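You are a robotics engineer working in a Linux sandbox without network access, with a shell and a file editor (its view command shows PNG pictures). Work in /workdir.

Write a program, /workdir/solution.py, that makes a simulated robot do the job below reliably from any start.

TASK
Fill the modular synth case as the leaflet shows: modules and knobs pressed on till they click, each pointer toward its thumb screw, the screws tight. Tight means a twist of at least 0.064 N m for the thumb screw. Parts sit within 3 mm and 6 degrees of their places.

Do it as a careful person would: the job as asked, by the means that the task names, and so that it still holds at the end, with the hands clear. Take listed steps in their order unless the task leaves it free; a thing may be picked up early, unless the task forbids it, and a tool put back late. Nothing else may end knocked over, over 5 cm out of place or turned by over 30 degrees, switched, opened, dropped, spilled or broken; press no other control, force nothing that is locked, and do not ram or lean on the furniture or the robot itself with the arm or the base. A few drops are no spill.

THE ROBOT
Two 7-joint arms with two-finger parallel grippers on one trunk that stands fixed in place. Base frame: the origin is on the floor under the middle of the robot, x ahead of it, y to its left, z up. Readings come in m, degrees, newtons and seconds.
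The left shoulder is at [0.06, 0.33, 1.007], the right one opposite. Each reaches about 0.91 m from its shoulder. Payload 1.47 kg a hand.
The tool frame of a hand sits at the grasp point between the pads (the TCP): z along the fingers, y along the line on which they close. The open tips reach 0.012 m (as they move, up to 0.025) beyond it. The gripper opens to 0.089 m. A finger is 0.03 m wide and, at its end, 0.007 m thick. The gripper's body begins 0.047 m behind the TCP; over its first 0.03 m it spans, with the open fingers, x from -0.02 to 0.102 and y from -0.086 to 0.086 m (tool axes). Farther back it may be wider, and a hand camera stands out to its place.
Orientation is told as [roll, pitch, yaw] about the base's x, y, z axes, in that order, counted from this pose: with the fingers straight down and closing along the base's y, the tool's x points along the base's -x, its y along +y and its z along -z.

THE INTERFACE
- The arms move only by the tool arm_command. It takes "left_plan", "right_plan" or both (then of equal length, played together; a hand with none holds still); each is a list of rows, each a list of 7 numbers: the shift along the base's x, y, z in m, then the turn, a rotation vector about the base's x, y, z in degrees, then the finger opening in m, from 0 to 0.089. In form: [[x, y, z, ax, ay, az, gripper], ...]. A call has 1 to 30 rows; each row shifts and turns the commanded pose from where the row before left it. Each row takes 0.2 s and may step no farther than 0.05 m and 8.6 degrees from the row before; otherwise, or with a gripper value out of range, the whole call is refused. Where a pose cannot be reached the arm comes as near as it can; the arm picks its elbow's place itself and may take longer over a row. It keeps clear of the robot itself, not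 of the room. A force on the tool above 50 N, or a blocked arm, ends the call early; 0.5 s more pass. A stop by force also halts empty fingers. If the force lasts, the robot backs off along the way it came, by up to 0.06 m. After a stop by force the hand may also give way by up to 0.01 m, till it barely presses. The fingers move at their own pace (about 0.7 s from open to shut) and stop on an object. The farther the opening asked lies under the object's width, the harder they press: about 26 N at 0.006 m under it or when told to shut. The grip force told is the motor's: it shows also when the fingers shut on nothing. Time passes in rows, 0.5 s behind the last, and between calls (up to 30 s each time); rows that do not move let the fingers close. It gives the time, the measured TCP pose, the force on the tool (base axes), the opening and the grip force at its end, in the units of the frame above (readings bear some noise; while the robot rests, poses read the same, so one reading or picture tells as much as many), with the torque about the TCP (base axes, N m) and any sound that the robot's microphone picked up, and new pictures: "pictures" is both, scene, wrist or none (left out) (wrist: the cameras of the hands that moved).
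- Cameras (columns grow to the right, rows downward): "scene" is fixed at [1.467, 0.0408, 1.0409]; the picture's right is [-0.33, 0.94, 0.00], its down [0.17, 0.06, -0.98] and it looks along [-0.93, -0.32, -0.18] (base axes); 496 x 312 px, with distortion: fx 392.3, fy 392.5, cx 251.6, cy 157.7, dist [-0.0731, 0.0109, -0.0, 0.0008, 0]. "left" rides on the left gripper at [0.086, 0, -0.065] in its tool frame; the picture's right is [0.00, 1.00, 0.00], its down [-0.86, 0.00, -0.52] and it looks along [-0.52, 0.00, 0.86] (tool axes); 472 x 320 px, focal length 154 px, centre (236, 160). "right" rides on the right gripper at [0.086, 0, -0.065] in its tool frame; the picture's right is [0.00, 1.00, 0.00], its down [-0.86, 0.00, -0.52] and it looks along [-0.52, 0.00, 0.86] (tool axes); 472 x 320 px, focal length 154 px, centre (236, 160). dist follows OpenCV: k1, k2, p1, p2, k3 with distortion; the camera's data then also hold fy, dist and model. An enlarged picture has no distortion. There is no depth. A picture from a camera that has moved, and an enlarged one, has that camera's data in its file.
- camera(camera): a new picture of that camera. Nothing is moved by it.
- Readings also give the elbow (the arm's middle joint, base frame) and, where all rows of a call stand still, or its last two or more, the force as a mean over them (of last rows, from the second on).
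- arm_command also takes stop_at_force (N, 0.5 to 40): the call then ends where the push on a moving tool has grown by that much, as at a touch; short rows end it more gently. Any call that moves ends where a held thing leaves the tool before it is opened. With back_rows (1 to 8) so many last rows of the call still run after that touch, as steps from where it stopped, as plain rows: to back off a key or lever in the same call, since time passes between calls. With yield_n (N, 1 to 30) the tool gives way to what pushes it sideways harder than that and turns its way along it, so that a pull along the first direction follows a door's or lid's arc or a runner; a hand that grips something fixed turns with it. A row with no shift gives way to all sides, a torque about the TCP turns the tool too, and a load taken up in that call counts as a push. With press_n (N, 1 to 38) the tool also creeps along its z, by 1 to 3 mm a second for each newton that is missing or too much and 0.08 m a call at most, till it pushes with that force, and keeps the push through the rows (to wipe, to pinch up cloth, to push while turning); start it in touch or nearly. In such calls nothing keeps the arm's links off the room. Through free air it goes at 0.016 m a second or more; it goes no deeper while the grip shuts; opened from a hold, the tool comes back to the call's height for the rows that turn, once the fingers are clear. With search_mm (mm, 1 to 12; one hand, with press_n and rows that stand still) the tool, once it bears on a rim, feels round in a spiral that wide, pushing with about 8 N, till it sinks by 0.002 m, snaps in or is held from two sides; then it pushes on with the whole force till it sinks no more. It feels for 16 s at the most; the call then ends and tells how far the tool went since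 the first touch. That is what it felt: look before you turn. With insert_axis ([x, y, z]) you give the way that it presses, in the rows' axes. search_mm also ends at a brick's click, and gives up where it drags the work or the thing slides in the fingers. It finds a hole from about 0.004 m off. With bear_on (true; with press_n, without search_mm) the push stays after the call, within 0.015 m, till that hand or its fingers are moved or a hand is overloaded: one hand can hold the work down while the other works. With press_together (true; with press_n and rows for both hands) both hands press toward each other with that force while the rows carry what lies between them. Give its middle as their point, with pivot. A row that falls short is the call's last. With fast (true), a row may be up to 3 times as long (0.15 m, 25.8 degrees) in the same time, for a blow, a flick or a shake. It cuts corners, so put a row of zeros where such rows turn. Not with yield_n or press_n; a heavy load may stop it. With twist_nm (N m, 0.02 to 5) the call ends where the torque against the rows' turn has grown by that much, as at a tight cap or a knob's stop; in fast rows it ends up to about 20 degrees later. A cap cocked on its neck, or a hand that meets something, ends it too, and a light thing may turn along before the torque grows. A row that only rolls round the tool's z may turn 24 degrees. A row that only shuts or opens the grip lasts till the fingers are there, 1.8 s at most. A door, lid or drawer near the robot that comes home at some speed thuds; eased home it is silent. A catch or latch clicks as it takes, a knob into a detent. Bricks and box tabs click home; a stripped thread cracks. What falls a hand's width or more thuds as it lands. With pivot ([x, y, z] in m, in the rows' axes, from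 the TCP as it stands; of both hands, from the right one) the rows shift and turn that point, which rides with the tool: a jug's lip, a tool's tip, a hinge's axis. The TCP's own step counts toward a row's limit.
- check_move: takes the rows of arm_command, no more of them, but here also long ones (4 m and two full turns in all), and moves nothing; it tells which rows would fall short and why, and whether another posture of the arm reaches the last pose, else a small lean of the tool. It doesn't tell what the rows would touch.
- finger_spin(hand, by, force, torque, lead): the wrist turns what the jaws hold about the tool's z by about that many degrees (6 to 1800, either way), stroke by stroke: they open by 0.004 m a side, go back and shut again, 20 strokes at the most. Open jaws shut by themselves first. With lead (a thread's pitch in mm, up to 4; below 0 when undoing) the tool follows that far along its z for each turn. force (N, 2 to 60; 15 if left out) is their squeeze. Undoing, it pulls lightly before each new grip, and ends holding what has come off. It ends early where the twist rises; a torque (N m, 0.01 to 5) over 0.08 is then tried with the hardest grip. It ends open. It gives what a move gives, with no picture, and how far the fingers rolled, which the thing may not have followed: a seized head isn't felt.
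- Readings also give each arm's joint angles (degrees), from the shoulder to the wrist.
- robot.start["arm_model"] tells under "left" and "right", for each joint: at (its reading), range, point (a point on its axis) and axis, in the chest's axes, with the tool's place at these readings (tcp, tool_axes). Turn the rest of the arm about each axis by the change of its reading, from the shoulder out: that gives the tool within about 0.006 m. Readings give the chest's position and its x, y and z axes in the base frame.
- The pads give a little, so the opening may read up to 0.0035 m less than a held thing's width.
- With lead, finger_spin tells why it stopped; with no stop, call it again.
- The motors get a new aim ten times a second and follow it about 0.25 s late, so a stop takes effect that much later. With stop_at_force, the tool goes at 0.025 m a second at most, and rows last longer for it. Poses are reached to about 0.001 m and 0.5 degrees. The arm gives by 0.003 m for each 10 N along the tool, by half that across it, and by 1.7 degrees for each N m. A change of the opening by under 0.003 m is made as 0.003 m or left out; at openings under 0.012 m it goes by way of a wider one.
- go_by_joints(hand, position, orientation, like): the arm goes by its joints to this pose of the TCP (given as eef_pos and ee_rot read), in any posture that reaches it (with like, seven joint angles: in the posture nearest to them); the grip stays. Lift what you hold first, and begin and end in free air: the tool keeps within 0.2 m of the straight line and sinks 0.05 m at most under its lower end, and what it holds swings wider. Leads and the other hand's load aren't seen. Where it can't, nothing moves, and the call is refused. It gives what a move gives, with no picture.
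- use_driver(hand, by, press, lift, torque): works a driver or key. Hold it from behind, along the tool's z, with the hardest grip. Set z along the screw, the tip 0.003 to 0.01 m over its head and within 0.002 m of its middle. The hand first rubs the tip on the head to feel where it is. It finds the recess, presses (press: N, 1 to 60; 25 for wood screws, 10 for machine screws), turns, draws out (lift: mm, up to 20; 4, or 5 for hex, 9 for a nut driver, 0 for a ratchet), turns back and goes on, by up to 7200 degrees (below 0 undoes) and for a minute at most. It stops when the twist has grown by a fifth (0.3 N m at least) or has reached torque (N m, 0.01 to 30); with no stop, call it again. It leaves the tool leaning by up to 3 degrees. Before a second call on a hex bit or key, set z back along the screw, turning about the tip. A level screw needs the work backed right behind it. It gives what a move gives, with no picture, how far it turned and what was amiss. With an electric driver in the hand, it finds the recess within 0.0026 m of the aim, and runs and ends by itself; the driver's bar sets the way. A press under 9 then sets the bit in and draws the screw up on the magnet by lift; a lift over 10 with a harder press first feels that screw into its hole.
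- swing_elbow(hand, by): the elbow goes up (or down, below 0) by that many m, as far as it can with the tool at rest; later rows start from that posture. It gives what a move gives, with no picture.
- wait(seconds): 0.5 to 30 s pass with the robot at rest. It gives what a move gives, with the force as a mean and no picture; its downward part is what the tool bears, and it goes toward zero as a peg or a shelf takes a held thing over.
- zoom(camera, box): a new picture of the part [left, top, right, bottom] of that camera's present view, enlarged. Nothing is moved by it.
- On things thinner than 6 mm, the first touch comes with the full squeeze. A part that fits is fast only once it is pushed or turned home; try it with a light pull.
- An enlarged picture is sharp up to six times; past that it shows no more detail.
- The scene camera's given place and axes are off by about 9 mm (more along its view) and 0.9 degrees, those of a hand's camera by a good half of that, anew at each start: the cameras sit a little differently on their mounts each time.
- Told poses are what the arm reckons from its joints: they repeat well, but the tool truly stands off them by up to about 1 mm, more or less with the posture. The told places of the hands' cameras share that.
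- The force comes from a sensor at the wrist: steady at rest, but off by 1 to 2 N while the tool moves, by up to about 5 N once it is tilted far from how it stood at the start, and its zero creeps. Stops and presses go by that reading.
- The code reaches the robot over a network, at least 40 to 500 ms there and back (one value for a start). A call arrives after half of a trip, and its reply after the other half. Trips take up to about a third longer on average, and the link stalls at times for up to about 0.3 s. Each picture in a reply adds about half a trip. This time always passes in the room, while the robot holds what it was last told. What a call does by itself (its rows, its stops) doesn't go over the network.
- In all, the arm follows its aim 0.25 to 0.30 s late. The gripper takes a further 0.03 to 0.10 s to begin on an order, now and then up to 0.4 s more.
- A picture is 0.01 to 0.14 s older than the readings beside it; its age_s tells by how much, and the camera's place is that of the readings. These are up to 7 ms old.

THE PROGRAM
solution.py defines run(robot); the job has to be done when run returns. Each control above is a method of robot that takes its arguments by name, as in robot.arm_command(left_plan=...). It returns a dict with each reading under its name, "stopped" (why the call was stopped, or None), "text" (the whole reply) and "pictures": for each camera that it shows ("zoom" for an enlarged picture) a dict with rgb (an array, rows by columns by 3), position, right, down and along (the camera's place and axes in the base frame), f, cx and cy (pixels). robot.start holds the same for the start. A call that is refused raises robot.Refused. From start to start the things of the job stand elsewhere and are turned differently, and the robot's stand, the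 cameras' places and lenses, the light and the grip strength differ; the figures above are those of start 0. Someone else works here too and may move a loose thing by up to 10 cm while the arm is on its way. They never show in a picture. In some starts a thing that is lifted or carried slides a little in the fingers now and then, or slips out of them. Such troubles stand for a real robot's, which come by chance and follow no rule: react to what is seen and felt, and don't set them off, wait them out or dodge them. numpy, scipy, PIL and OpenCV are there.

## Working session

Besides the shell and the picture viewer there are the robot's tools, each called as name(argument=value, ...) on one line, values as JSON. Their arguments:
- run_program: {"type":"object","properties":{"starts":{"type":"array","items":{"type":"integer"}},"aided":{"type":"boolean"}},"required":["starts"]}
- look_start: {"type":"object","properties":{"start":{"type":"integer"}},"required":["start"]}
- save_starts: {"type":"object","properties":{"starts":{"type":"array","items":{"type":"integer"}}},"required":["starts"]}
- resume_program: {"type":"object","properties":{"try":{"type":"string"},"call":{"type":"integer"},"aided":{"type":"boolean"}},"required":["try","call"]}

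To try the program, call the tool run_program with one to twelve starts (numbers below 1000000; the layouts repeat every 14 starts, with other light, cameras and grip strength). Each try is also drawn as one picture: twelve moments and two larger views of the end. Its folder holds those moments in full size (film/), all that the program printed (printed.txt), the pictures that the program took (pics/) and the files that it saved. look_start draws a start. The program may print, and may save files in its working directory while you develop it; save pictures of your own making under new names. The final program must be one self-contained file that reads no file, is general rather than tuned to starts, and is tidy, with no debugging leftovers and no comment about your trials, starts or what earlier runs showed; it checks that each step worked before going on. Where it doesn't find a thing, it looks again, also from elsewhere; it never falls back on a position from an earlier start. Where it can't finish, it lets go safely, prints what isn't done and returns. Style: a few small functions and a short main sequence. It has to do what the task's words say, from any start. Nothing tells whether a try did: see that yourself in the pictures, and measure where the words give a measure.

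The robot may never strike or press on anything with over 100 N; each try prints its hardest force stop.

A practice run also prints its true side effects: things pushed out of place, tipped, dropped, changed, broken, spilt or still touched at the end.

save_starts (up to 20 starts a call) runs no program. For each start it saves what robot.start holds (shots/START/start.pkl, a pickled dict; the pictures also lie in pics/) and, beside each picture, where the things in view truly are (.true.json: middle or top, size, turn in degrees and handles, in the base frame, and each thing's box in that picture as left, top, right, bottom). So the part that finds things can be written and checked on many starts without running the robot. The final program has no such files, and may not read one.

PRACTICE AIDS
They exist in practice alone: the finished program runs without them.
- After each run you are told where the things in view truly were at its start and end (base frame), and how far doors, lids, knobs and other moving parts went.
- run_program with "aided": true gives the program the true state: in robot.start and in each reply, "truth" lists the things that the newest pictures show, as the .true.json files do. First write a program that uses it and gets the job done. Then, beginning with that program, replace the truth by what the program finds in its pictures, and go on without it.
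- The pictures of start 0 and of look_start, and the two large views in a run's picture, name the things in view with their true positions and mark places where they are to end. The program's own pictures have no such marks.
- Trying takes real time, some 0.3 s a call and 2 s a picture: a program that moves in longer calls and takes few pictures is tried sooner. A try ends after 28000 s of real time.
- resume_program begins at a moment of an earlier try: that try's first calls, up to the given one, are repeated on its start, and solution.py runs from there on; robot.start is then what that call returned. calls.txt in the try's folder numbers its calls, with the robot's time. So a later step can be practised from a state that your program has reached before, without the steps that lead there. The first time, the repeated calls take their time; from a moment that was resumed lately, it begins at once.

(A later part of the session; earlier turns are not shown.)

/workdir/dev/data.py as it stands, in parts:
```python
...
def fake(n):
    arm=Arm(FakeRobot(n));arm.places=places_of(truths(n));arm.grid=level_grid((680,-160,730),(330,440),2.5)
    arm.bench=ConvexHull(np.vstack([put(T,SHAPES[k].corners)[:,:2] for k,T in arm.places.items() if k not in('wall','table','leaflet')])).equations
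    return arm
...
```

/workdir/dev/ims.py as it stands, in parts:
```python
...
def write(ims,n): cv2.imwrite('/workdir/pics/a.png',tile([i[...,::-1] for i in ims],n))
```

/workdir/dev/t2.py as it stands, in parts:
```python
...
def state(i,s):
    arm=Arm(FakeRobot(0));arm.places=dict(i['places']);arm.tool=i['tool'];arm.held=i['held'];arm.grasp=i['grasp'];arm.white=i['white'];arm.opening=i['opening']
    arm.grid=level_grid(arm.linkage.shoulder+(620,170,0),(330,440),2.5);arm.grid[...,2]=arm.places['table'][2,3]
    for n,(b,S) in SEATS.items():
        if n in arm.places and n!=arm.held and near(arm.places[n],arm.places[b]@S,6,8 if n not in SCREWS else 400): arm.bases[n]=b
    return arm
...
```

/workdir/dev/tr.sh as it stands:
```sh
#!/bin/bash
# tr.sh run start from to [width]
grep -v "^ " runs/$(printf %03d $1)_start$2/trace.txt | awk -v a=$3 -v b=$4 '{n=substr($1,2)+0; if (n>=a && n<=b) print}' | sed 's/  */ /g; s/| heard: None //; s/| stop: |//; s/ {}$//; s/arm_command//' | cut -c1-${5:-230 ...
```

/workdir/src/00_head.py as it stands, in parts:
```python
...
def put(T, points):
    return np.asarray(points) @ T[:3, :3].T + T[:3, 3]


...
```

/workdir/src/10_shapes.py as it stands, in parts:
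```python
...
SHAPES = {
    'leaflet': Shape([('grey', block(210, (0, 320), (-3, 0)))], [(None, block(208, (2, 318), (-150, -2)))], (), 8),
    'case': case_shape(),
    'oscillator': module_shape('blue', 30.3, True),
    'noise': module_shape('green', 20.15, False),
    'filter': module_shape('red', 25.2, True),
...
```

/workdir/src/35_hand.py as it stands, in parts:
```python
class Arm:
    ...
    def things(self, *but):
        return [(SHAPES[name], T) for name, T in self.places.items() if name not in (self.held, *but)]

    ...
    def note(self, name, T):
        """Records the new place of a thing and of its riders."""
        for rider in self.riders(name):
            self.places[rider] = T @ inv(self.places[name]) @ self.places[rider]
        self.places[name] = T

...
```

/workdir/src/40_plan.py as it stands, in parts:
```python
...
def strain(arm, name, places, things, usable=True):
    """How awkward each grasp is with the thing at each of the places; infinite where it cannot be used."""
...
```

```bash
cd /workdir && dev/tr.sh 25 14 45 62 260; dev/tr.sh 25 14 105 115 260; echo; dev/tr.sh 25 17 107 156 260
```

```text
[45 t104] DROP oscillator 15 19 [ 714.6 -169. 854. ]
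[45 t104] !! TROUBLE dropped
[45 t104] recover q [ 4. 49. 17. 65. -14. 68. -90.]
[46 t105] let_go q [ 4. 49. 17. 65. -14. 68. -90.]
[47 t106] *  {'yield_n': 2} | stop: F [-0.2, -0.1, 0.0] T [0.02, -0.03, 0.01] p [0.7146, -0.169, 0.854] w 0.0 q [3.7, 49.1, 17.2, 65.1, -14.4, 67.7, -90.5]
[49 t109] snap_on oscillator q [ 4. 48. 17. 63. -14. 71. -91.]
[49 t109] locate case q [ 4. 48. 17. 63. -14. 71. -91.]
[52 t114] fit 49 case 0.91 [ 758.5 -198. 750.6] d [-0. 0.3 -0.2 -0. -0. -0.1]
[52 t114] locate oscillator q [ 11. 25. 0. 101. -0. 39. 0.]
[54 t116] fit 50 oscillator no candidate
[57 t122] fit 51 oscillator no candidate
[57 t122] fit 52 oscillator 0.85 [ 720.1 -179.5 792. ] d [-13.3 -17.5 37.4 0.7 3.3 -19.8]
[57 t122] plan oscillator w26 c0.75 t3@164 > t0@-52 case [ 719.8 -166.5 795.8] True 0.1s
[59 t131] *  {} | stop: F [0.2, -0.6, 7.7] T [0.0, 0.06, 0.01] p [0.7035, -0.18, 0.8453] w 0.0094 q [13.2, 47.7, -0.9, 66.6, 2.2, 68.2, 10.7]
[59 t131] !! TROUBLE the hand did not get to its place
[59 t131] recover q [13. 48. -1. 67. 2. 68. 11.]
[60 t132] *  {} | stop: F [0.0, -0.6, 7.6] T [0.0, 0.02, 0.01] p [0.7035, -0.18, 0.8453] w 0.0094 q [13.2, 47.7, -0.9, 66.7, 2.2, 68.2, 10.7]
[60 t132] let_go q [13. 48. -1. 67. 2. 68. 11.]
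[61 t134] *  {'yield_n': 2} | stop: F [1.1, -0.8, 3.1] T [-0.01, 0.0, 0.02] p [0.703, -0.1805, 0.8455] w 0.0094 q [13.2, 47.6, -0.9, 66.7, 2.2, 68.4, 10.7]
[107 t220] fit 97 case 0.69 [ 759.2 -198.4 750.7] d [ 0.9 -0.8 0. 0. 0. 179.9]
[107 t220] fit 98 case 0.82 [ 759.1 -198.3 750.8] d [ 0.8 -0.7 0.1 -0. 0. -0.1]
[107 t220] fit 99 case 0.82 [ 759.1 -198.3 750.8] d [ 0.8 -0.7 0.1 -0. 0. -0.1]
[107 t220] fit 100 noise 0.90 [ 921.5 -282.6 754.7] d [ 1.4 0. 0.3 0. 0. -1.4]
[107 t220] fit 101 noise 0.44 [ 956.1 -361. 748.2] d [ 36. -78.4 -6.2 -118.8 3.3 -129.6]
[107 t220] fit 102 noise 0.39 [ 959.2 -299.3 748.2] d [ 39.2 -16.7 -6.3 -117.7 0.7 -128.1]
[107 t220] fit 103 noise 0.39 [ 960.8 -334.2 748.2] d [ 40.8 -51.6 -6.2 4.7 84.9 1.9]
[107 t220] fit 104 noise 0.36 [ 962. -386.8 748.2] d [ 42. -104.2 -6.2 119.3 -12.6 130.9]
[107 t220] fit 105 noise 0.49 [ 895.1 -279.5 748.1] d [-24.9 3.1 -6.3 6.6 84.7 -0.1]
[107 t220] fit 106 noise 0.50 [ 925.7 -242.7 754.5] d [ 5.7 39.9 0.1 0. 0. 179.6]
[107 t220] fit 107 noise 0.36 [ 960.7 -412.6 748.2] d [ 40.7 -130. -6.2 0.9 85. 6.1]
[107 t220] fit 108 noise 0.51 [ 975.3 -432.9 748.1] d [ 55.2 -150.3 -6.3 -3.2 -85. 3.7]
[107 t220] fit 109 noise 0.41 [ 961.2 -483. 748.2] d [ 41.2 -200.4 -6.2 -118.8 13.4 130.4]
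[107 t220] fit 110 filter 0.36 [ 957.5 -331.4 753.3] d [-12.5 98.8 0. -10. 169.7 0.9]
[107 t220] fit 111 filter 0.36 [ 953.2 -360.2 753.2] d [-16.8 69.9 0. -18.6 169. 1.6]
[107 t220] fit 112 filter 0.42 [ 957.6 -295.7 753.3] d [ -12.4 134.4 0.1 -0. 0. -167.8]
[107 t220] fit 113 filter 0.34 [ 958.1 -395.6 753.3] d [-11.9 34.5 0. 0. -0. 174.8]
[107 t220] fit 114 filter 0.51 [ 968.6 -428.5 753.2] d [-1.4 1.6 -0. 0. 0. -0.2]
[107 t220] fit 115 filter 0.44 [ 417.3 -214.2 754.6] d [-552.7 215.9 1.4 -81.6 53.7 89. ]
[107 t220] fit 116 filter 0.43 [ 975.8 -380.1 753.2] d [ 5.8 50. 0. -0. 0. -0. ]
[107 t220] fit 117 filter 0.42 [ 422.5 -366.3 753.3] d [-547.5 63.9 0.1 0. -0. -179.9]
[107 t220] fit 118 filter 0.44 [ 422.5 -395.7 753.3] d [-547.5 34.4 0. -0.1 170. 0. ]
[107 t220] fit 119 filter 0.34 [ 966.8 -473.5 753.2] d [ -3.2 -43.3 -0. -177.1 20.2 15.5]
[107 t220] fit 120 block 0.93 [ 525.4 -372.5 736.7] d [ 0.4 0.1 0.2 0. -0. -0. ]
[107 t220] fit 121 blue knob 0.90 [ 499.4 -454.5 737.2] d [-0.6 0.6 0.1 0. 0. 2.1]
[107 t220] fit 122 blue knob 0.31 [ 652.6 -158.6 737. ] d [152.6 296.5 -0. 0. -0. 27.1]
[107 t220] fit 123 red knob 0.94 [ 422.2 -411.8 737.1] d [-0.3 -1.7 0. -0. 0. -3.5]
[107 t220] fit 124 red knob 0.43 [ 987.6 -320.1 737. ] d [ 565. 90.1 -0. 0. -0. -102.9]
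[107 t220] fit 125 red knob 0.47 [ 984.3 -352.2 737. ] d [561.8 57.9 -0. -0. -0. 90. ]
[107 t220] fit 126 red knob 0.41 [ 984.7 -377.8 737. ] d [562.1 32.3 -0. -0. -0. 91.1]
[107 t220] fit 127 oscillator 0.59 [ 478.8 -230.1 754.3] d [-1.3 0. -0.1 0. 0. -0.1]
[107 t220] fit 128 oscillator 0.41 [ 483.2 -540.1 754.4] d [ 3.2 -309.9 -0. 0. 0. -115.1]
[107 t220] fit 129 oscillator 0.25 [ 629.1 -482.3 758.4] d [ 149. -252.2 3.9 82.3 -38.7 63.4]
[107 t220] fit 130 oscillator 0.32 [ 510.1 -217.6 758. ] d [ 30. 12.5 3.6 35.9 -77. -0.2]
[107 t220] fit 131 oscillator 0.31 [ 938.4 -395.6 758.3] d [ 458.4 -165.5 3.8 -18.6 83.5 -20.3]
[107 t220] fit 132 oscillator 0.37 [ 951.6 -328.1 758.3] d [471.5 -98. 3.8 -16.9 84. -22.2]
[107 t220] fit 133 oscillator 0.32 [ 938.4 -425.1 758.3] d [ 458.4 -194.9 3.9 -18.9 83.4 -20. ]
[107 t220] fit 134 oscillator 0.36 [693.3 -85.6 757.6] d [213.3 144.5 3.2 88.1 -30.1 73.2]
[107 t220] fit 135 oscillator 0.33 [ 710.9 -126.4 797.8] d [230.8 103.7 43.4 25.6 87.8 -66. ]
[107 t220] fit 136 oscillator 0.54 [ 681.8 -177.6 794.4] d [ 201.8 52.5 39.9 -0. 0. -115.1]
[107 t220] fit 137 oscillator 0.43 [ 712.3 -231.4 797.9] d [ 232.3 -1.3 43.5 -108.7 -52.8 -131.9]
[107 t220] fit 138 oscillator 0.36 [ 805.7 -266.1 798.1] d [325.7 -36. 43.6 -85.6 34. 68.9]
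[107 t220] fit 139 oscillator 0.33 [ 734.4 -113.2 797.7] d [254.3 116.9 43.2 88.3 -29.9 73.3]
[107 t220] fit 140 oscillator 0.33 [ 761.2 -285.9 797.8] d [281.1 -55.8 43.4 -30.2 -87.4 -70.3]
[107 t220] fit 141 oscillator 0.33 [ 695.3 -209.7 797.9] d [ 215.2 20.5 43.5 -106.9 -54.2 -130.7]
[107 t220] fit 142 oscillator 0.32 [ 686.4 -135.9 798. ] d [206.4 94.2 43.5 30. 87.4 -70.1]
[109 t254] fit 143 oscillator 0.55 [ 681. -177.7 793.7] d [-1.5 -0. -0.5 0. 0. -2.5]
[112 t259] fit 144 oscillator 0.55 [ 681.3 -177.8 793.9] d [-1.3 -0.2 -0.3 0. 0. -2.3]
[112 t259] fit 145 oscillator 0.94 [ 720.6 -177.7 791.7] d [ 38.1 -0.1 -2.5 4.6 -1.3 178. ]
[112 t259] plan oscillator w26 c0.75 t3@164 > t0@-97 case [ 720.4 -166.8 795.9] True 0.2s
[114 t269] *  {} | stop: F [-3.2, -0.3, 8.4] T [-0.01, 0.03, 0.03] p [0.7037, -0.1783, 0.8456] w 0.018 q [22.0, 49.0, -15.4, 65.8, 13.9, 69.6, 6.2]
[114 t269] !! TROUBLE the hand did not get to its place
[114 t269] recover q [ 22. 49. -15. 66. 14. 70. 6.]
[115 t270] *  {} | stop: F [-2.8, -0.3, 8.3] T [0.0, 0.05, 0.02] p [0.7037, -0.1783, 0.8456] w 0.018 q [22.1, 49.0, -15.4, 65.8, 13.9, 69.6, 6.3]
[115 t270] let_go q [ 22. 49. -15. 66. 14. 70. 6.]

[107 t248] DROP oscillator 24 29 [ 689.2 -117.5 853.1]
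[107 t248] !! TROUBLE dropped
[107 t248] recover q [ 8. 46. 17. 70. -14. 65. -54.]
[108 t249] let_go q [ 8. 46. 17. 70. -14. 65. -54.]
[109 t250] *  {'yield_n': 2} | stop: F [-0.1, -0.1, 0.1] T [0.0, -0.02, -0.01] p [0.6891, -0.1175, 0.8531] w 0.0 q [7.6, 46.2, 17.3, 70.3, -13.5, 65.0, -54.2]
[111 t253] snap_on oscillator q [ 8. 45. 18. 68. -13. 68. -54.]
[111 t253] locate case q [ 8. 45. 18. 68. -13. 68. -54.]
[114 t258] fit 79 case 0.85 [ 740.6 -107.6 750.6] d [-0.5 -0.2 -0.3 0. -0. 0.1]
[114 t258] locate oscillator q [ 12. 26. 7. 100. -5. 39. 3.]
[116 t261] fit 80 oscillator no candidate
[119 t267] fit 81 oscillator no candidate
[119 t267] fit 82 oscillator 0.72 [690.2 -90.3 794.4] d [ -2.7 7.3 39.5 -0.8 1.8 -15.6]
[119 t267] plan oscillator w26 c0.75 t2@-164 > t0@15 case [ 695.6 -129.3 795.7] True 0.3s
[120 t275] *  {} | stop: F [0.0, -2.9, 9.0] T [0.09, -0.04, 0.02] p [0.6847, -0.1094, 0.8462] w 0.0092 q [11.1, 47.2, 13.4, 68.8, -10.9, 66.2, -38.9]
[120 t275] !! TROUBLE the hand did not get to its place
[120 t275] recover q [ 11. 47. 13. 69. -11. 66. -39.]
[121 t276] *  {} | stop: F [0.1, -2.7, 8.9] T [0.08, -0.04, 0.0] p [0.6847, -0.1094, 0.8462] w 0.0092 q [11.1, 47.1, 13.4, 68.8, -10.9, 66.2, -38.9]
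[121 t276] let_go q [ 11. 47. 13. 69. -11. 66. -39.]
[122 t278] *  {'yield_n': 2} | stop: F [1.8, 0.0, 3.4] T [0.06, -0.06, -0.03] p [0.6839, -0.1088, 0.8462] w 0.0088 q [11.1, 47.1, 13.5, 68.8, -10.8, 66.4, -38.9]
[124 t281] snap_on oscillator q [ 11. 45. 14. 68. -10. 69. -39.]
[124 t281] locate case q [ 11. 45. 14. 68. -10. 69. -39.]
[126 t283] fit 83 case 0.98 [ 740.7 -107.2 750.9] d [ 0.2 0.3 0.3 -0. -0. 0. ]
[126 t283] locate oscillator q [ 12. 26. 6. 100. -4. 39. 2.]
[128 t287] fit 84 oscillator 0.51 [660.1 -98.8 794.2] d [ -30.1 -8.5 -0.3 -1.8 -1. -151.9]
[131 t293] fit 85 oscillator 0.44 [662.9 -91.5 798.2] d [ -27.3 -1.2 3.8 -105. 55.3 132. ]
[131 t293] fit 86 oscillator 0.66 [692.1 -76.8 794.6] d [ 1.9 13.6 0.2 -0.4 -0.2 -3.1]
[131 t293] survey q [ 2. 22. 17. 102. -8. 42. -59.]
[147 t319] fit 87 case 0.71 [ 740.3 -107.4 751.1] d [ -0.4 -0.2 0.3 -0. -0. 179.9]
[147 t319] fit 88 case 0.83 [ 740.5 -107.5 751.2] d [-0.2 -0.2 0.3 0. -0. -0.1]
[147 t319] fit 89 case 0.83 [ 740.5 -107.5 751.2] d [-0.2 -0.2 0.3 0. -0. -0.1]
[147 t319] fit 90 noise 0.82 [ 709.1 -235.2 748.3] d [ 1.8 2.3 -10.4 -0. 0. -1.2]
[147 t319] fit 91 noise 0.56 [ 737.7 -236.9 748.1] d [ 30.3 0.6 -10.6 -8.8 -179. 15.7]
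[147 t319] fit 92 noise 0.45 [ 954.7 -319.5 748.4] d [ 247.3 -82. -10.4 -120.5 123.3 -10.4]
[147 t319] fit 93 noise 0.42 [ 953.2 -269.9 748.3] d [ 245.9 -32.4 -10.4 -119.4 124.5 -10.5]
[147 t319] fit 94 noise 0.42 [ 953.4 -238. 748.3] d [ 246.1 -0.5 -10.4 -119.4 124.5 -10.5]
[147 t319] fit 95 noise 0.42 [ 953.4 -204.4 748.4] d [ 246.1 33.1 -10.4 -119.4 124.5 -10.5]
[147 t319] fit 96 noise 0.41 [ 954.5 -295.7 748.3] d [ 247.1 -58.1 -10.4 -120.6 123.3 -10.4]
[147 t319] fit 97 noise 0.40 [ 960.4 -360.6 748.3] d [ 253. -123.1 -10.5 -0. -0. 92.3]
[147 t319] fit 98 noise 0.54 [ 685.6 -233.7 748. ] d [-21.7 3.9 -10.7 0. -0. -2. ]
[147 t319] fit 99 noise 0.49 [ 954.1 -178. 748.3] d [ 246.8 59.5 -10.5 -118.8 125.1 -10.5]
[147 t319] fit 100 filter 0.89 [487.5 -65.8 755.7] d [-2.4 1.7 -9.3 0. 0. -0.7]
[147 t319] fit 101 filter 0.65 [484.9 -25.9 755.2] d [ -4.9 41.6 -9.8 0. 0. 179.3]
[147 t319] fit 102 filter 0.36 [514.5 -58. 753.1] d [ 24.7 9.5 -11.9 7.1 -84.7 0.8]
[147 t319] fit 103 filter 0.47 [ 955.3 -317.1 753.3] d [ 465.4 -249.6 -11.7 116.7 -1.9 126.8]
[147 t319] fit 104 filter 0.45 [ 952.8 -281.8 753.4] d [ 463. -214.3 -11.6 116. -3.3 126. ]
[147 t319] fit 105 filter 0.39 [ 951.9 -224.7 753.4] d [ 462. -157.2 -11.6 -12.6 84.1 6.8]
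[147 t319] fit 106 filter 0.36 [ 947.8 -253.4 753.3] d [ 458. -185.9 -11.7 -16. 83.6 10.6]
[147 t319] fit 107 filter 0.40 [463.6 -66.5 753.3] d [-26.2 1. -11.7 -3.5 84.9 -3.1]
[147 t319] fit 108 filter 0.44 [ 950.4 -180.8 753.5] d [ 460.6 -113.2 -11.5 119.5 4.7 130.4]
[147 t319] fit 109 filter 0.48 [ 607.6 -113.4 753.3] d [117.8 -45.9 -11.7 120.8 7.9 132.1]
[147 t319] fit 110 block 0.96 [ 524. -271.7 738.2] d [-3.3 0.8 -8.8 0. -0. 0.1]
[147 t319] fit 111 blue knob 0.93 [ 439.4 -369.6 737.7] d [ -5.4 -2.1 -9.9 -0. 0. -17.1]
[147 t319] fit 112 red knob 0.74 [ 720.9 -298.2 737.1] d [-266.5 36.8 -10.5 -0. -0. -169.4]
[147 t319] fit 113 red knob 0.55 [ 982.3 -329.5 737.1] d [ -5. 5.5 -10.5 0. -0. -1.4]
[147 t319] fit 114 red knob 0.40 [ 981.2 -221.4 737.2] d [ -6.1 113.6 -10.4 0. 0. -179.2]
[147 t319] fit 115 red knob 0.45 [ 981.1 -251.5 737.2] d [ -6.3 83.5 -10.4 0. 0. -3.2]
[147 t319] fit 116 red knob 0.47 [ 982.5 -285.8 737.2] d [ -4.9 49.3 -10.4 -0. -0. 89.1]
[147 t319] fit 117 oscillator 0.48 [ 616.6 -109.8 758.2] d [-73.6 -19.4 -36.2 20. 82. 20.2]
[147 t319] fit 118 oscillator 0.40 [ 950.9 -318.7 758.4] d [ 260.8 -228.4 -36. 20.7 81.8 19.5]
[147 t319] fit 119 oscillator 0.51 [ 618.9 -143.9 758.1] d [ -71.3 -53.6 -36.4 -108.4 23.4 -115.3]
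[147 t319] fit 120 oscillator 0.38 [ 933.4 -268.4 758.4] d [ 243.3 -178. -36. -108.5 24. -115.6]
[147 t319] fit 121 oscillator 0.43 [ 950.1 -363. 758.4] d [ 259.9 -272.6 -36. -108.8 25.7 -116.7]
[147 t319] fit 122 oscillator 0.38 [ 933.5 -298.2 758.4] d [ 243.3 -207.9 -36.1 -108.5 24. -115.6]
[147 t319] fit 123 oscillator 0.40 [ 721.8 -202.2 758.6] d [ 31.6 -111.9 -35.9 -73.2 -51.1 -46.5]
[147 t319] fit 124 oscillator 0.36 [ 935. -230.7 758.5] d [ 244.9 -140.4 -36. 21. 81.7 19.1]
[147 t319] fit 125 oscillator 0.54 [ 450.5 -491.8 774.4] d [-239.7 -401.5 -20. -110.5 48.9 -129.3]
[147 t319] fit 126 oscillator 0.47 [ 470.6 -452. 774.4] d [-219.6 -361.7 -20. 108. -48.8 -131.8]
[147 t319] fit 127 oscillator 0.48 [ 661.7 -130.2 794.6] d [-28.5 -39.8 0.2 0.4 -1.5 -2.9]
[147 t319] fit 128 oscillator 0.40 [761.1 -44.6 798.1] d [ 70.9 45.7 3.7 75.2 45.5 -52.8]
[147 t319] fit 129 oscillator 0.41 [ 731.2 -164.1 798. ] d [ 41. -73.8 3.6 -55.5 81.3 95.3]
[147 t319] fit 130 oscillator 0.45 [ 703.2 -167.8 797.9] d [ 13. -77.5 3.5 -51.9 82.3 92.2]
[147 t319] fit 131 oscillator 0.42 [ 768.1 -162.1 798.4] d [ 77.9 -71.7 4. -74.8 -49.3 -48.9]
[147 t319] fit 132 oscillator 0.35 [734.1 -57.7 798.3] d [ 43.9 32.6 3.9 52.3 -84.5 89.9]
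[147 t319] fit 133 oscillator 0.38 [662.1 -58.8 798. ] d [-28. 31.5 3.6 39.2 74.2 -2.8]
[147 t319] fit 134 oscillator 0.43 [646.3 -87.8 794.6] d [-43.9 2.6 0.1 -0.9 -1.4 -94.7]
[149 t353] fit 135 oscillator 0.48 [ 643.8 -107.2 798.1] d [-18.5 22.8 3.8 41.4 74.2 0.2]
[152 t360] fit 136 oscillator 0.59 [ 662.9 -118.9 794.8] d [ 0.5 11.1 0.6 0. -0. 31.1]
[152 t360] fit 137 oscillator 0.80 [692.4 -76.7 794.2] d [30. 53.3 -0.1 0.1 0.9 0.2]
[152 t360] plan oscillator w26 c0.74 t5@71 > t5@92 case [ 695.6 -129.7 797.4] True 0.1s
[153 t367] *  {} | stop: stopped in row 9 : the force on the tool passed its limit at 50 N (the readings are from after the stop) F [-0.8, -1.1, 2.5] T [0.02, 0.08, 0.03] p [0.6808, -0.1007, 0.8469] w 0.018 q [10.7, 42.7, 12.1, 77.4, -5.2, 57.4, -39.7] {'stops
[153 t367] !! TROUBLE a move was stopped in row 9 (right hand): the force on the tool passed its limit at 50 N (the readings are from after the stop); the commanded pose is now the measured one
[153 t367] recover q [ 11. 43. 12. 77. -5. 57. -40.]
[154 t369] let_go q [ 11. 43. 12. 77. -5. 57. -40.]
[155 t370] *  {'yield_n': 2} | stop: F [-0.5, -0.3, 1.1] T [0.04, 0.04, 0.01] p [0.6809, -0.1007, 0.8469] w 0.018 q [10.7, 42.6, 12.1, 77.4, -5.2, 57.3, -39.7] {'stops so far': '1, the hardest at 50 N'}
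```

```bash
cd /workdir && dev/tr.sh 25 16 45 165 220
```

```text
[45 t98] DROP oscillator 9 17 [772.2 -40.2 848.3]
[45 t98] !! TROUBLE dropped
[45 t98] recover q [25. 57. -2. 57. -8. 48. 25.]
[46 t99] let_go q [25. 57. -2. 57. -8. 48. 25.]
[47 t100] *  {'yield_n': 2} | stop: F [0.1, -0.3, -0.3] T [0.06, 0.0, 0.0] p [0.7722, -0.0402, 0.8482] w 0.0 q [24.9, 56.6, -1.8, 57.4, -8.3, 47.7, 25.3]
[49 t103] snap_on oscillator q [25. 55. -2. 56. -8. 50. 25.]
[49 t103] locate case q [25. 55. -2. 56. -8. 50. 25.]
[51 t105] fit 49 case 0.54 [ 776.2 -139.6 751. ] d [ -0.2 -18.6 -0. -0. -0. 179.8]
[54 t110] fit 50 case 0.31 [ 777. -137.7 751. ] d [ 0.6 -16.8 -0. 0. 0. -178.2]
[54 t110] survey q [ 1. 36. 16. 84. -12. 46. -56.]
[70 t128] fit 51 case 0.53 [ 776.9 -139. 751.2] d [ 0.5 -18.1 0.3 0. 0. -180. ]
[70 t128] fit 52 case 0.50 [ 776.9 -138.9 751.2] d [ 0.5 -18. 0.3 0. 0. 0.1]
[72 t135] fit 53 case 0.47 [ 776.3 -131.2 750.7] d [ 1.5 8.6 -0. -0. -0. -177.5]
[75 t140] fit 54 case 0.52 [ 775.8 -138.8 750.8] d [ 1. 1. 0.1 0. -0. 2.4]
[78 t145] fit 55 case 0.46 [ 776.5 -139.3 751.2] d [ 1.7 0.5 0.5 0. 0. -177.8]
[81 t150] fit 56 case 0.51 [ 775.7 -138.8 750.8] d [ 0.9 1. 0.1 -0. 0. -177.5]
[81 t150] !! TROUBLE the case was not found
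[81 t150] recover q [ -1. 36. 17. 85. -13. 46. -56.]
[82 t152] let_go q [ -1. 36. 17. 85. -12. 46. -56.]
[83 t154] *  {'yield_n': 2} | stop: F [0.2, -0.5, -0.2] T [0.08, 0.03, 0.01] p [0.7259, -0.1889, 0.8969] w 0.0099 q [-1.3, 35.5, 17.0, 85.4, -12.5, 46.0, -55.7]
[85 t156] snap_on oscillator q [ -2. 34. 18. 84. -12. 49. -56.]
[85 t156] locate case q [ -2. 34. 18. 84. -12. 49. -56.]
[88 t160] fit 57 case 0.24 [ 775.1 -132. 750.7] d [ 0.3 7.8 0. 0. 0. 177. ]
[91 t165] fit 58 case 0.52 [ 775.6 -138.9 750.7] d [ 0.8 0.9 -0. -0. 0. -177.5]
[91 t165] survey q [ -2. 35. 17. 86. -13. 45. -56.]
[107 t183] fit 59 oscillator 0.29 [736.3 -3.8 754.7] d [-42.9 56.4 -0.6 0.6 0.3 12.6]
[107 t183] fit 60 oscillator 0.22 [727.4 25.9 754.7] d [ -51.8 86.1 -0.6 0.4 -0.9 -171.1]
[107 t183] fit 61 oscillator 0.38 [791.9 -62. 759. ] d [ 12.7 -1.7 3.7 64.3 68. -73.9]
[107 t183] fit 62 oscillator 0.43 [498.9 92.3 754.9] d [-280.3 152.6 -0.5 0.6 0.4 29.5]
[107 t183] fit 63 oscillator 0.38 [817. -61.4 758.7] d [ 37.8 -1.1 3.4 64.6 67.8 -74.2]
[107 t183] fit 64 oscillator 0.35 [764.4 -62.7 758.8] d [-14.9 -2.5 3.5 63.6 68.4 -73.2]
[107 t183] fit 65 oscillator 0.21 [ 941.8 -216.1 758.6] d [ 162.6 -155.9 3.3 -2.1 85.2 -2.8]
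[107 t183] fit 66 oscillator 0.19 [ 943.4 -245.9 758.6] d [ 164.2 -185.7 3.3 -1.1 85.2 -4. ]
[107 t183] fit 67 oscillator 0.36 [ 735.5 -266.6 758.7] d [ -43.8 -206.3 3.4 63.9 68.2 -73.5]
[107 t183] fit 68 oscillator 0.24 [ 941.9 -186.9 758.6] d [ 162.7 -126.7 3.3 120.2 4.5 131.7]
[107 t183] fit 69 noise 0.72 [ 742.2 -262.2 747.9] d [ 2.4 0.1 1.2 0. 0. -2.5]
[107 t183] fit 70 noise 0.27 [ 951.1 -266.9 748.4] d [ 211.3 -4.6 1.8 -119.4 125.2 -11.3]
[107 t183] fit 71 noise 0.22 [ 951.2 -200.3 748.5] d [ 211.4 62. 1.8 -121.6 122.9 -11.1]
[107 t183] fit 72 noise 0.17 [ 952.6 -234.9 748.5] d [ 212.8 27.4 1.8 -123.8 120.5 -10.9]
[107 t183] fit 73 noise 0.23 [ 952.6 -174.4 748.5] d [ 212.8 87.9 1.8 -123.5 120.9 -11. ]
[107 t183] fit 74 noise 0.44 [ 775.2 -262.3 747.9] d [ 35.4 -0. 1.2 4.3 -179.1 15.7]
[107 t183] fit 75 noise 0.24 [ 953.2 -145.7 748.5] d [ 213.4 116.6 1.9 -124.3 119.9 -10.9]
[107 t183] fit 76 noise 0.28 [ 961.2 -309.8 748.4] d [221.4 -47.5 1.8 -0. -0. 85.1]
[107 t183] fit 77 noise 0.32 [697.1 -62.3 748.2] d [ -42.7 200. 1.5 -127.6 116.1 -10.6]
[107 t183] fit 78 noise 0.38 [855.8 -72.1 748.3] d [116. 190.2 1.7 -0. 0. -92.1]
[107 t183] fit 79 filter 0.26 [ 959.3 -236.3 753.5] d [ 457. -329. 0.6 102.2 28.2 109.5]
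[107 t183] fit 80 filter 0.24 [ 960.7 -270.9 753.5] d [ 458.4 -363.6 0.6 102.1 26.4 108.2]
[107 t183] fit 81 filter 0.28 [ 958.9 -201.5 753.5] d [ 456.6 -294.2 0.6 102.7 36.5 115. ]
[107 t183] fit 82 filter 0.26 [ 953.4 -176.4 753.5] d [ 451.1 -269.1 0.6 -33.8 78.4 -17.7]
[107 t183] fit 83 filter 0.37 [ 482.4 -502.5 753.5] d [ -19.9 -595.2 0.6 5.5 90.2 -60.4]
[107 t183] fit 84 filter 0.25 [ 985.1 -282. 754.7] d [ 482.8 -374.7 1.8 0. -0. 127.9]
[107 t183] fit 85 filter 0.27 [ 953.5 -152.8 753.5] d [ 451.2 -245.5 0.6 102.4 31.6 111.8]
[107 t183] fit 86 filter 0.23 [ 964.6 -299.7 753.5] d [ 462.3 -392.4 0.6 102.4 31.6 111.8]
[107 t183] fit 87 filter 0.25 [ 959.3 -126.7 753.5] d [ 457. -219.4 0.6 102.7 38.7 116.4]
[107 t183] fit 88 filter 0.21 [ 607.5 -333.5 753.5] d [ 105.2 -426.2 0.6 84.9 -29.7 58.3]
[107 t183] fit 89 block 0.85 [ 525.9 -220.9 736.7] d [ 1.1 1.4 1.8 0. -0. -0. ]
[107 t183] fit 90 blue knob 0.76 [ 609.2 -267.2 737. ] d [ 1.9 2.6 1.5 -0. -0. 10.7]
[107 t183] fit 91 blue knob 0.47 [728.5 33.3 737.4] d [121.2 303.1 1.9 0. 0. 116.1]
[107 t183] fit 92 blue knob 0.45 [700.5 28.7 737.4] d [ 93.2 298.5 1.9 0. 0. 54.7]
[107 t183] fit 93 blue knob 0.48 [750.5 34.5 737.3] d [143.2 304.3 1.8 0. -0. -88.9]
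[107 t183] fit 94 blue knob 0.29 [755.4 9.1 737.3] d [148.1 278.9 1.8 0. 0. 151.4]
[107 t183] fit 95 blue knob 0.33 [733.7 -17.8 737.6] d [126.4 252. 2.1 0. -0. 125.9]
[107 t183] fit 96 red knob 0.82 [570.5 -80.9 737.8] d [ 0.7 1.4 2.3 -0. 0. -15.8]
[107 t183] fit 97 red knob 0.40 [ 986.4 -282.9 737.3] d [ 416.6 -200.6 1.8 0. 0. -104.6]
[107 t183] fit 98 red knob 0.00 [ 472.3 -534.8 737.3] d [ -97.5 -452.5 1.8 0. 0. 141.4]
[107 t183] fit 99 red knob 0.00 [ 497.3 -509.8 737.3] d [ -72.5 -427.5 1.8 -0. -0. -167.1]
[107 t183] fit 100 red knob 0.26 [ 985.5 -257.7 737.3] d [ 415.7 -175.4 1.8 -0. 0. -103.2]
[107 t183] fit 101 red knob 0.33 [ 977.8 -225. 737.3] d [ 408. -142.7 1.8 -0. -0. 76. ]
[107 t183] fit 102 red knob 0.33 [ 977.8 -194.9 737.3] d [ 408. -112.6 1.8 -0. -0. 76.1]
[107 t183] fit 103 case 0.77 [ 777.2 -120.1 750.7] d [ 2.4 19.7 -0.1 -0. -0. 2.5]
[107 t183] fit 104 case 0.61 [ 777.2 -120. 750.5] d [ 2.4 19.8 -0.2 0. -0. -177.6]
[109 t210] fit 105 case 0.91 [ 776.5 -120.9 751. ] d [-0.8 -1.1 0.3 0. -0. 0.2]
[109 t210] locate oscillator q [10. 33. 8. 89. -6. 44. 3.]
[111 t213] fit 106 oscillator 0.37 [498.7 91.6 754.7] d [-1.1 -1.1 -0.1 0. 0. -0.7]
[114 t219] SWING [ 14. 15. 27. 120. -11. 32. -56.] [ 40. 14. 0. 120. 2. 31. -65.] dev 5.0 room 80.0 leaf 115.0
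[114 t220] * go_by_joints {} | stop: F [0.0, -0.4, -0.2] T [0.07, -0.01, 0.0] p [0.4844, 0.0304, 0.8787] w 0.0188 q [38.6, 13.5, 1.5, 120.4, 1.3, 31.3, -64.9]
[115 t220] fit 107 oscillator 0.50 [497.6 90.7 754.5] d [-2.2 -2. -0.3 0. 0. 0.6]
[115 t220] fit 108 oscillator 0.51 [501.7 93.4 754.3] d [ 1.9 0.7 -0.4 -0.1 0.3 0.7]
[115 t220] survey q [ 39. 14. 2. 120. 1. 31. -65.]
[131 t242] fit 109 case 0.77 [ 777.2 -120. 750.7] d [ 0.7 0.9 -0.3 -0. -0. 0. ]
[131 t242] fit 110 case 0.58 [ 777.2 -119.9 750.6] d [ 0.7 1. -0.3 -0. -0. 180. ]
[131 t242] fit 111 case 0.77 [ 777.2 -120. 750.7] d [ 0.7 0.9 -0.3 -0. -0. 0. ]
[131 t242] fit 112 noise 0.75 [ 742.1 -262.3 747.6] d [-0.2 0. -0.8 0. 0. 2. ]
[131 t242] fit 113 noise 0.45 [ 775.5 -262.3 747.8] d [ 33.2 0. -0.7 2.2 179. -15.7]
[131 t242] fit 114 noise 0.22 [ 949.4 -202.1 748.5] d [ 207.1 60.2 -0. -119.7 124.2 -10.5]
[131 t242] fit 115 noise 0.21 [ 949.5 -227.2 748.4] d [ 207.2 35.1 -0. -119.7 124.2 -10.5]
[131 t242] fit 116 noise 0.23 [ 949.5 -267. 748.4] d [ 207.2 -4.7 -0. -119.6 124.3 -10.5]
[131 t242] fit 117 noise 0.24 [ 951. -173.7 748.5] d [ 208.7 88.6 0.1 -117. 126.9 -10.7]
[131 t242] fit 118 noise 0.22 [ 953.4 -134.1 748.4] d [ 211.1 128.2 -0. -119.7 124.2 -10.5]
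[131 t242] fit 119 noise 0.28 [ 964.7 -310.6 748.4] d [222.4 -48.3 -0. 0. 0. 93.2]
[131 t242] fit 120 noise 0.42 [ 716.2 -262.2 747.6] d [-26.1 0.1 -0.8 0. 0. 1.5]
[131 t242] fit 121 noise 0.24 [ 959.4 -109.1 748.5] d [ 217.1 153.2 0. -118.7 125.2 -10.5]
[131 t242] fit 122 filter 0.25 [ 961.1 -268.4 753.5] d [ 478.8 233.9 -0. -161.2 71.1 -14.6]
[131 t242] fit 123 filter 0.25 [ 959.6 -229.4 753.5] d [ 477.3 272.9 -0. -161.9 69.2 -14.5]
[131 t242] fit 124 filter 0.26 [ 957.6 -203.3 753.5] d [ 475.3 299. 0. -166.6 54.4 -13.9]
[131 t242] fit 125 filter 0.25 [ 960.2 -166.5 753.5] d [477.9 335.8 -0. 0. 0. 47.9]
[131 t242] fit 126 filter 0.40 [ 482.2 -502.4 753.5] d [-0.1 -0.1 0. -0. 0. 1.1]
[131 t242] fit 127 filter 0.25 [ 959.3 -134.1 753.4] d [ 477. 368.2 -0. -166.6 54.3 -13.9]
[131 t242] fit 128 filter 0.28 [ 986.6 -280.4 754.7] d [ 504.3 221.9 1.2 -95.4 56.5 -118.2]
[131 t242] fit 129 filter 0.25 [ 942.3 -182.2 753.5] d [ 460. 320.1 0. -169.1 43.9 -13.5]
[131 t242] fit 130 filter 0.22 [ 609.5 -332.9 753.5] d [ 127.2 169.4 0. 96. -148.6 15. ]
[131 t242] fit 131 filter 0.36 [ 970.1 -303.5 753.5] d [ 487.8 198.8 0. -62.5 -158.7 5.4]
[131 t242] fit 132 block 0.83 [ 525.6 -221.1 736. ] d [ 0.8 -1.3 -0.7 0. -0. -0. ]
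[131 t242] fit 133 blue knob 0.75 [ 609. -267.4 736.8] d [-0.8 -0.1 -0.5 -0. -0. -2.5]
[131 t242] fit 134 blue knob 0.47 [728.4 33.4 737.3] d [118.6 300.7 -0. -0. 0. 103.5]
[131 t242] fit 135 blue knob 0.44 [700.7 29. 737.3] d [ 90.9 296.3 0. -0. 0. 40.7]
[131 t242] fit 136 blue knob 0.48 [751. 34.4 737.3] d [ 141.2 301.7 -0.1 0. -0. -102.5]
[131 t242] fit 137 blue knob 0.29 [755.6 9.3 737.3] d [145.8 276.6 0. 0. 0. 115.1]
[131 t242] fit 138 blue knob 0.28 [733.4 -17.7 737.4] d [123.6 249.6 0.1 -0. 0. 127.8]
[131 t242] fit 139 red knob 0.80 [570.2 -80.9 736.9] d [ 0.4 1.4 -0.4 -0. 0. -0.3]
[131 t242] fit 140 red knob 0.34 [ 986. -280.2 737.3] d [ 416.2 -197.9 -0. -0. -0. -102.2]
[131 t242] fit 141 red knob 0.00 [ 474.8 -534.8 737.3] d [ -95. -452.5 0. 0. 0. -25.7]
[131 t242] fit 142 red knob 0.00 [ 497.3 -509.8 737.3] d [ -72.5 -427.5 0. -0. -0. -167.1]
[131 t242] fit 143 red knob 0.30 [ 985.7 -239.2 737.3] d [ 415.9 -156.9 -0. 0. 0. -102.6]
[131 t242] fit 144 red knob 0.31 [ 978.1 -206.8 737.3] d [ 408.3 -124.5 -0. -0. 0. 77.1]
[131 t242] fit 145 red knob 0.33 [ 977.8 -179. 737.3] d [408. -96.7 0. -0. -0. 77. ]
[131 t242] fit 146 oscillator 0.36 [735.8 -3.8 754.9] d [236. -96.5 0.2 -0. 0. -18.7]
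[131 t242] fit 147 oscillator 0.25 [727.6 25.6 754.8] d [227.8 -67.1 0.1 -0. 0. 158.8]
[131 t242] fit 148 oscillator 0.47 [498.5 92.7 754.9] d [-1.3 -0. 0.1 -0. -0. -0.8]
[131 t242] fit 149 oscillator 0.21 [ 941.6 -213.6 758.6] d [ 441.8 -306.3 3.9 -25.5 82.1 -26.3]
[131 t242] fit 150 oscillator 0.24 [ 940.4 -258.5 758.6] d [ 440.6 -351.2 3.9 -24.3 82.6 -27.6]
[131 t242] fit 151 oscillator 0.20 [ 942. -187.6 758.7] d [ 442.2 -280.3 3.9 103. 31.5 112.7]
[131 t242] fit 152 oscillator 0.26 [709.5 -41.3 754.8] d [ 209.7 -134. 0.1 -0. -0. 135.3]
[131 t242] fit 153 oscillator 0.26 [ 940.6 -282.9 758.6] d [ 440.8 -375.6 3.9 -24.5 82.5 -27.3]
[131 t242] fit 154 oscillator 0.31 [771.6 -63.9 798. ] d [ 271.8 -156.6 43.3 52.2 87.4 -100.2]
[131 t242] fit 155 oscillator 0.29 [729.1 -70.3 798.4] d [ 229.3 -163. 43.7 -83.8 32.1 57. ]
[131 t242] fit 156 oscillator 0.27 [808.7 -67.2 798.2] d [ 308.9 -159.9 43.5 58. 85.9 -104.5]
[131 t242] fit 157 oscillator 0.33 [ 865.8 -118.3 798.1] d [ 366. -211. 43.4 -103. -31.4 112.6]
[131 t242] fit 158 oscillator 0.21 [ 752.3 -174.6 798.3] d [ 252.5 -267.3 43.6 -45.1 -88.8 -94.5]
[131 t242] fit 159 oscillator 0.25 [706.5 -54.7 794.3] d [ 206.7 -147.4 39.6 -0. -0. 84.2]
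[131 t242] fit 160 oscillator 0.30 [ 795.9 -176.2 798.4] d [ 296.1 -268.9 43.7 -77.5 41.6 45.5]
[131 t242] fit 161 oscillator 0.27 [ 727.1 -176.3 798.4] d [ 227.3 -269. 43.7 -47.5 -88.3 -96.5]
[133 t275] fit 162 oscillator 0.38 [737.4 -14.7 754.8] d [ 0.1 -9.9 0.1 0. -0. -1.3]
[136 t280] fit 163 oscillator 0.40 [736.1 -4.9 754.7] d [-1.2 -0.1 -0. 0. -0. 4.8]
[136 t280] fit 164 oscillator 0.82 [734.3 -15.3 774.5] d [ -3. -10.5 19.8 -31. -7.3 -6.6]
[136 t280] plan oscillator w12 c0.38 t43@-32 > t30@0 case [816.9 -99.9 800.9] True 0.3s
[142 t295] fit 165 oscillator 0.74 [734. -16.2 774.6] d [-0.3 -0.9 0.1 -0. -0. 0.1]
[143 t297] *  {'stop_at_force': 3} | stop: stopped in row 6 : touch F [0.0, 0.2, 1.0] T [0.09, 0.02, 0.03] p [0.7217, 0.0204, 0.8181] w 0.0221 q [54.2, 62.6, -30.8, 63.5, -18.9, 46.3, 35.1]
[143 t297] !! TROUBLE the hand met something on its way to the oscillator
[143 t297] recover q [ 54. 63. -31. 64. -19. 46. 35.]
[144 t298] let_go q [ 54. 63. -31. 64. -19. 46. 35.]
[145 t300] *  {'yield_n': 2} | stop: F [0.1, 0.6, 1.1] T [0.09, -0.01, 0.02] p [0.7217, 0.0204, 0.8181] w 0.0221 q [54.2, 62.6, -30.8, 63.5, -18.9, 46.3, 35.1]
[147 t302] snap_on oscillator q [ 54. 60. -31. 64. -19. 48. 34.]
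[147 t302] locate case q [ 54. 60. -31. 64. -19. 48. 34.]
[150 t306] fit 166 case 0.95 [ 776.3 -121. 750.8] d [-0.9 -1. 0.1 0. 0. 0. ]
[150 t306] locate oscillator q [ 27. 33. -13. 90. 10. 43. -6.]
[152 t308] fit 167 oscillator 0.44 [737.1 -11.5 754.9] d [ 3.1 4.7 -19.7 31.1 7.1 5.6]
[155 t314] fit 168 oscillator 0.43 [735.7 -17.2 754.7] d [ 1.7 -0.9 -19.9 31.3 5.8 0.9]
[155 t314] fit 169 oscillator 0.86 [734.6 -15.1 774. ] d [ 0.6 1.1 -0.5 0.8 1.1 -0.9]
[155 t314] plan oscillator w12 c0.38 t41@-33 > t30@0 case [ 816. -100.8 801.1] True 0.2s
[159 t326] SWING [ 55. 61. -33. 62. -15. 50. 32.] [ 41. 57. -7. 60. -41. 56. 42.] dev 12.0 room 16.0 leaf 235.0
[159 t327] * go_by_joints {} | stop: F [-0.2, -0.9, -0.3] T [0.1, -0.03, 0.07] p [0.7232, 0.0207, 0.8498] w 0.0314 q [41.3, 57.3, -7.4, 59.7, -40.6, 55.8, 41.4]
[163 t331] fit 170 oscillator 0.77 [734.4 -16.5 774.1] d [-0.2 -1.4 0.1 -0. -0. 0.1]
[164 t333] *  {'stop_at_force': 3} | stop: stopped in row 6 : touch F [0.3, 0.3, 0.8] T [0.09, 0.01, 0.02] p [0.7238, 0.0199, 0.8182] w 0.0211 q [41.2, 59.8, -8.0, 60.2, -40.8, 52.9, 43.5]
[164 t333] !! TROUBLE the hand met something on its way to the oscillator
[164 t333] recover q [ 41. 60. -8. 60. -41. 53. 44.]
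[165 t334] let_go q [ 41. 60. -8. 60. -41. 53. 44.]
```

```bash
cd /workdir && cat > dev/t8.py <<'E'
from t2 import *
out=[]
for s,name in ((14,'screw 3'),(20,'screw 1'),(22,'screw 3')):
    I=ims(25,s);i=[i for i in I.values() if i['name']==name][-1];arm=state(i,s);arm.bench=fake(s%14).bench
    arm.note(name,i['T']);T=i['T'];print(s,i['n'],i['share'],put(T,SHAPES[name].middle),T[:3,2])
    out.append(cv2.imdecode(i['jpg'],1)[...,::-1])
    c=strain(arm,name,[T],arm.things(name))[0];print(' all',np.isfinite(c).sum())
    for o in arm.places:
        if o not in(name,'table'):
            c=strain(arm,name,[T],[(SHAPES[n],arm.places[n]) for n in (o,'table')])[0];print('  only',o,np.isfinite(c).sum(),end=';')
    print()
write(out,3)
E
cd dev && python t8.py
```

```text
14 422 0.8964308 [ 518.85 -457.06  736.49] [-0.6  0.8 -0. ]
 all 0
  only leaflet 153;  only wall 226;  only fence 263;  only oscillator 269;  only case 269;  only noise 269;  only filter 269;  only block 269;  only blue knob 0;  only red knob 269;  only screw 1 267;  only screw 2 264;
20 149 0.84899414 [ 567.5  -302.72  737.31] [-0.95 -0.31 -0.  ]
 all 10
  only leaflet 230;  only wall 244;  only fence 245;  only case 235;  only oscillator 245;  only noise 245;  only filter 245;  only block 11;  only blue knob 245;  only red knob 245;  only screw 2 245;  only screw 3 237;
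22 176 0.88930064 [ 539.91 -269.09  753.52] [ 0.78 -0.62  0.  ]
 all 0
  only leaflet 426;  only wall 431;  only fence 426;  only case 423;  only oscillator 432;  only noise 432;  only filter 432;  only block 116;  only blue knob 432;  only red knob 423;  only screw 1 39;  only screw 2 6;
```

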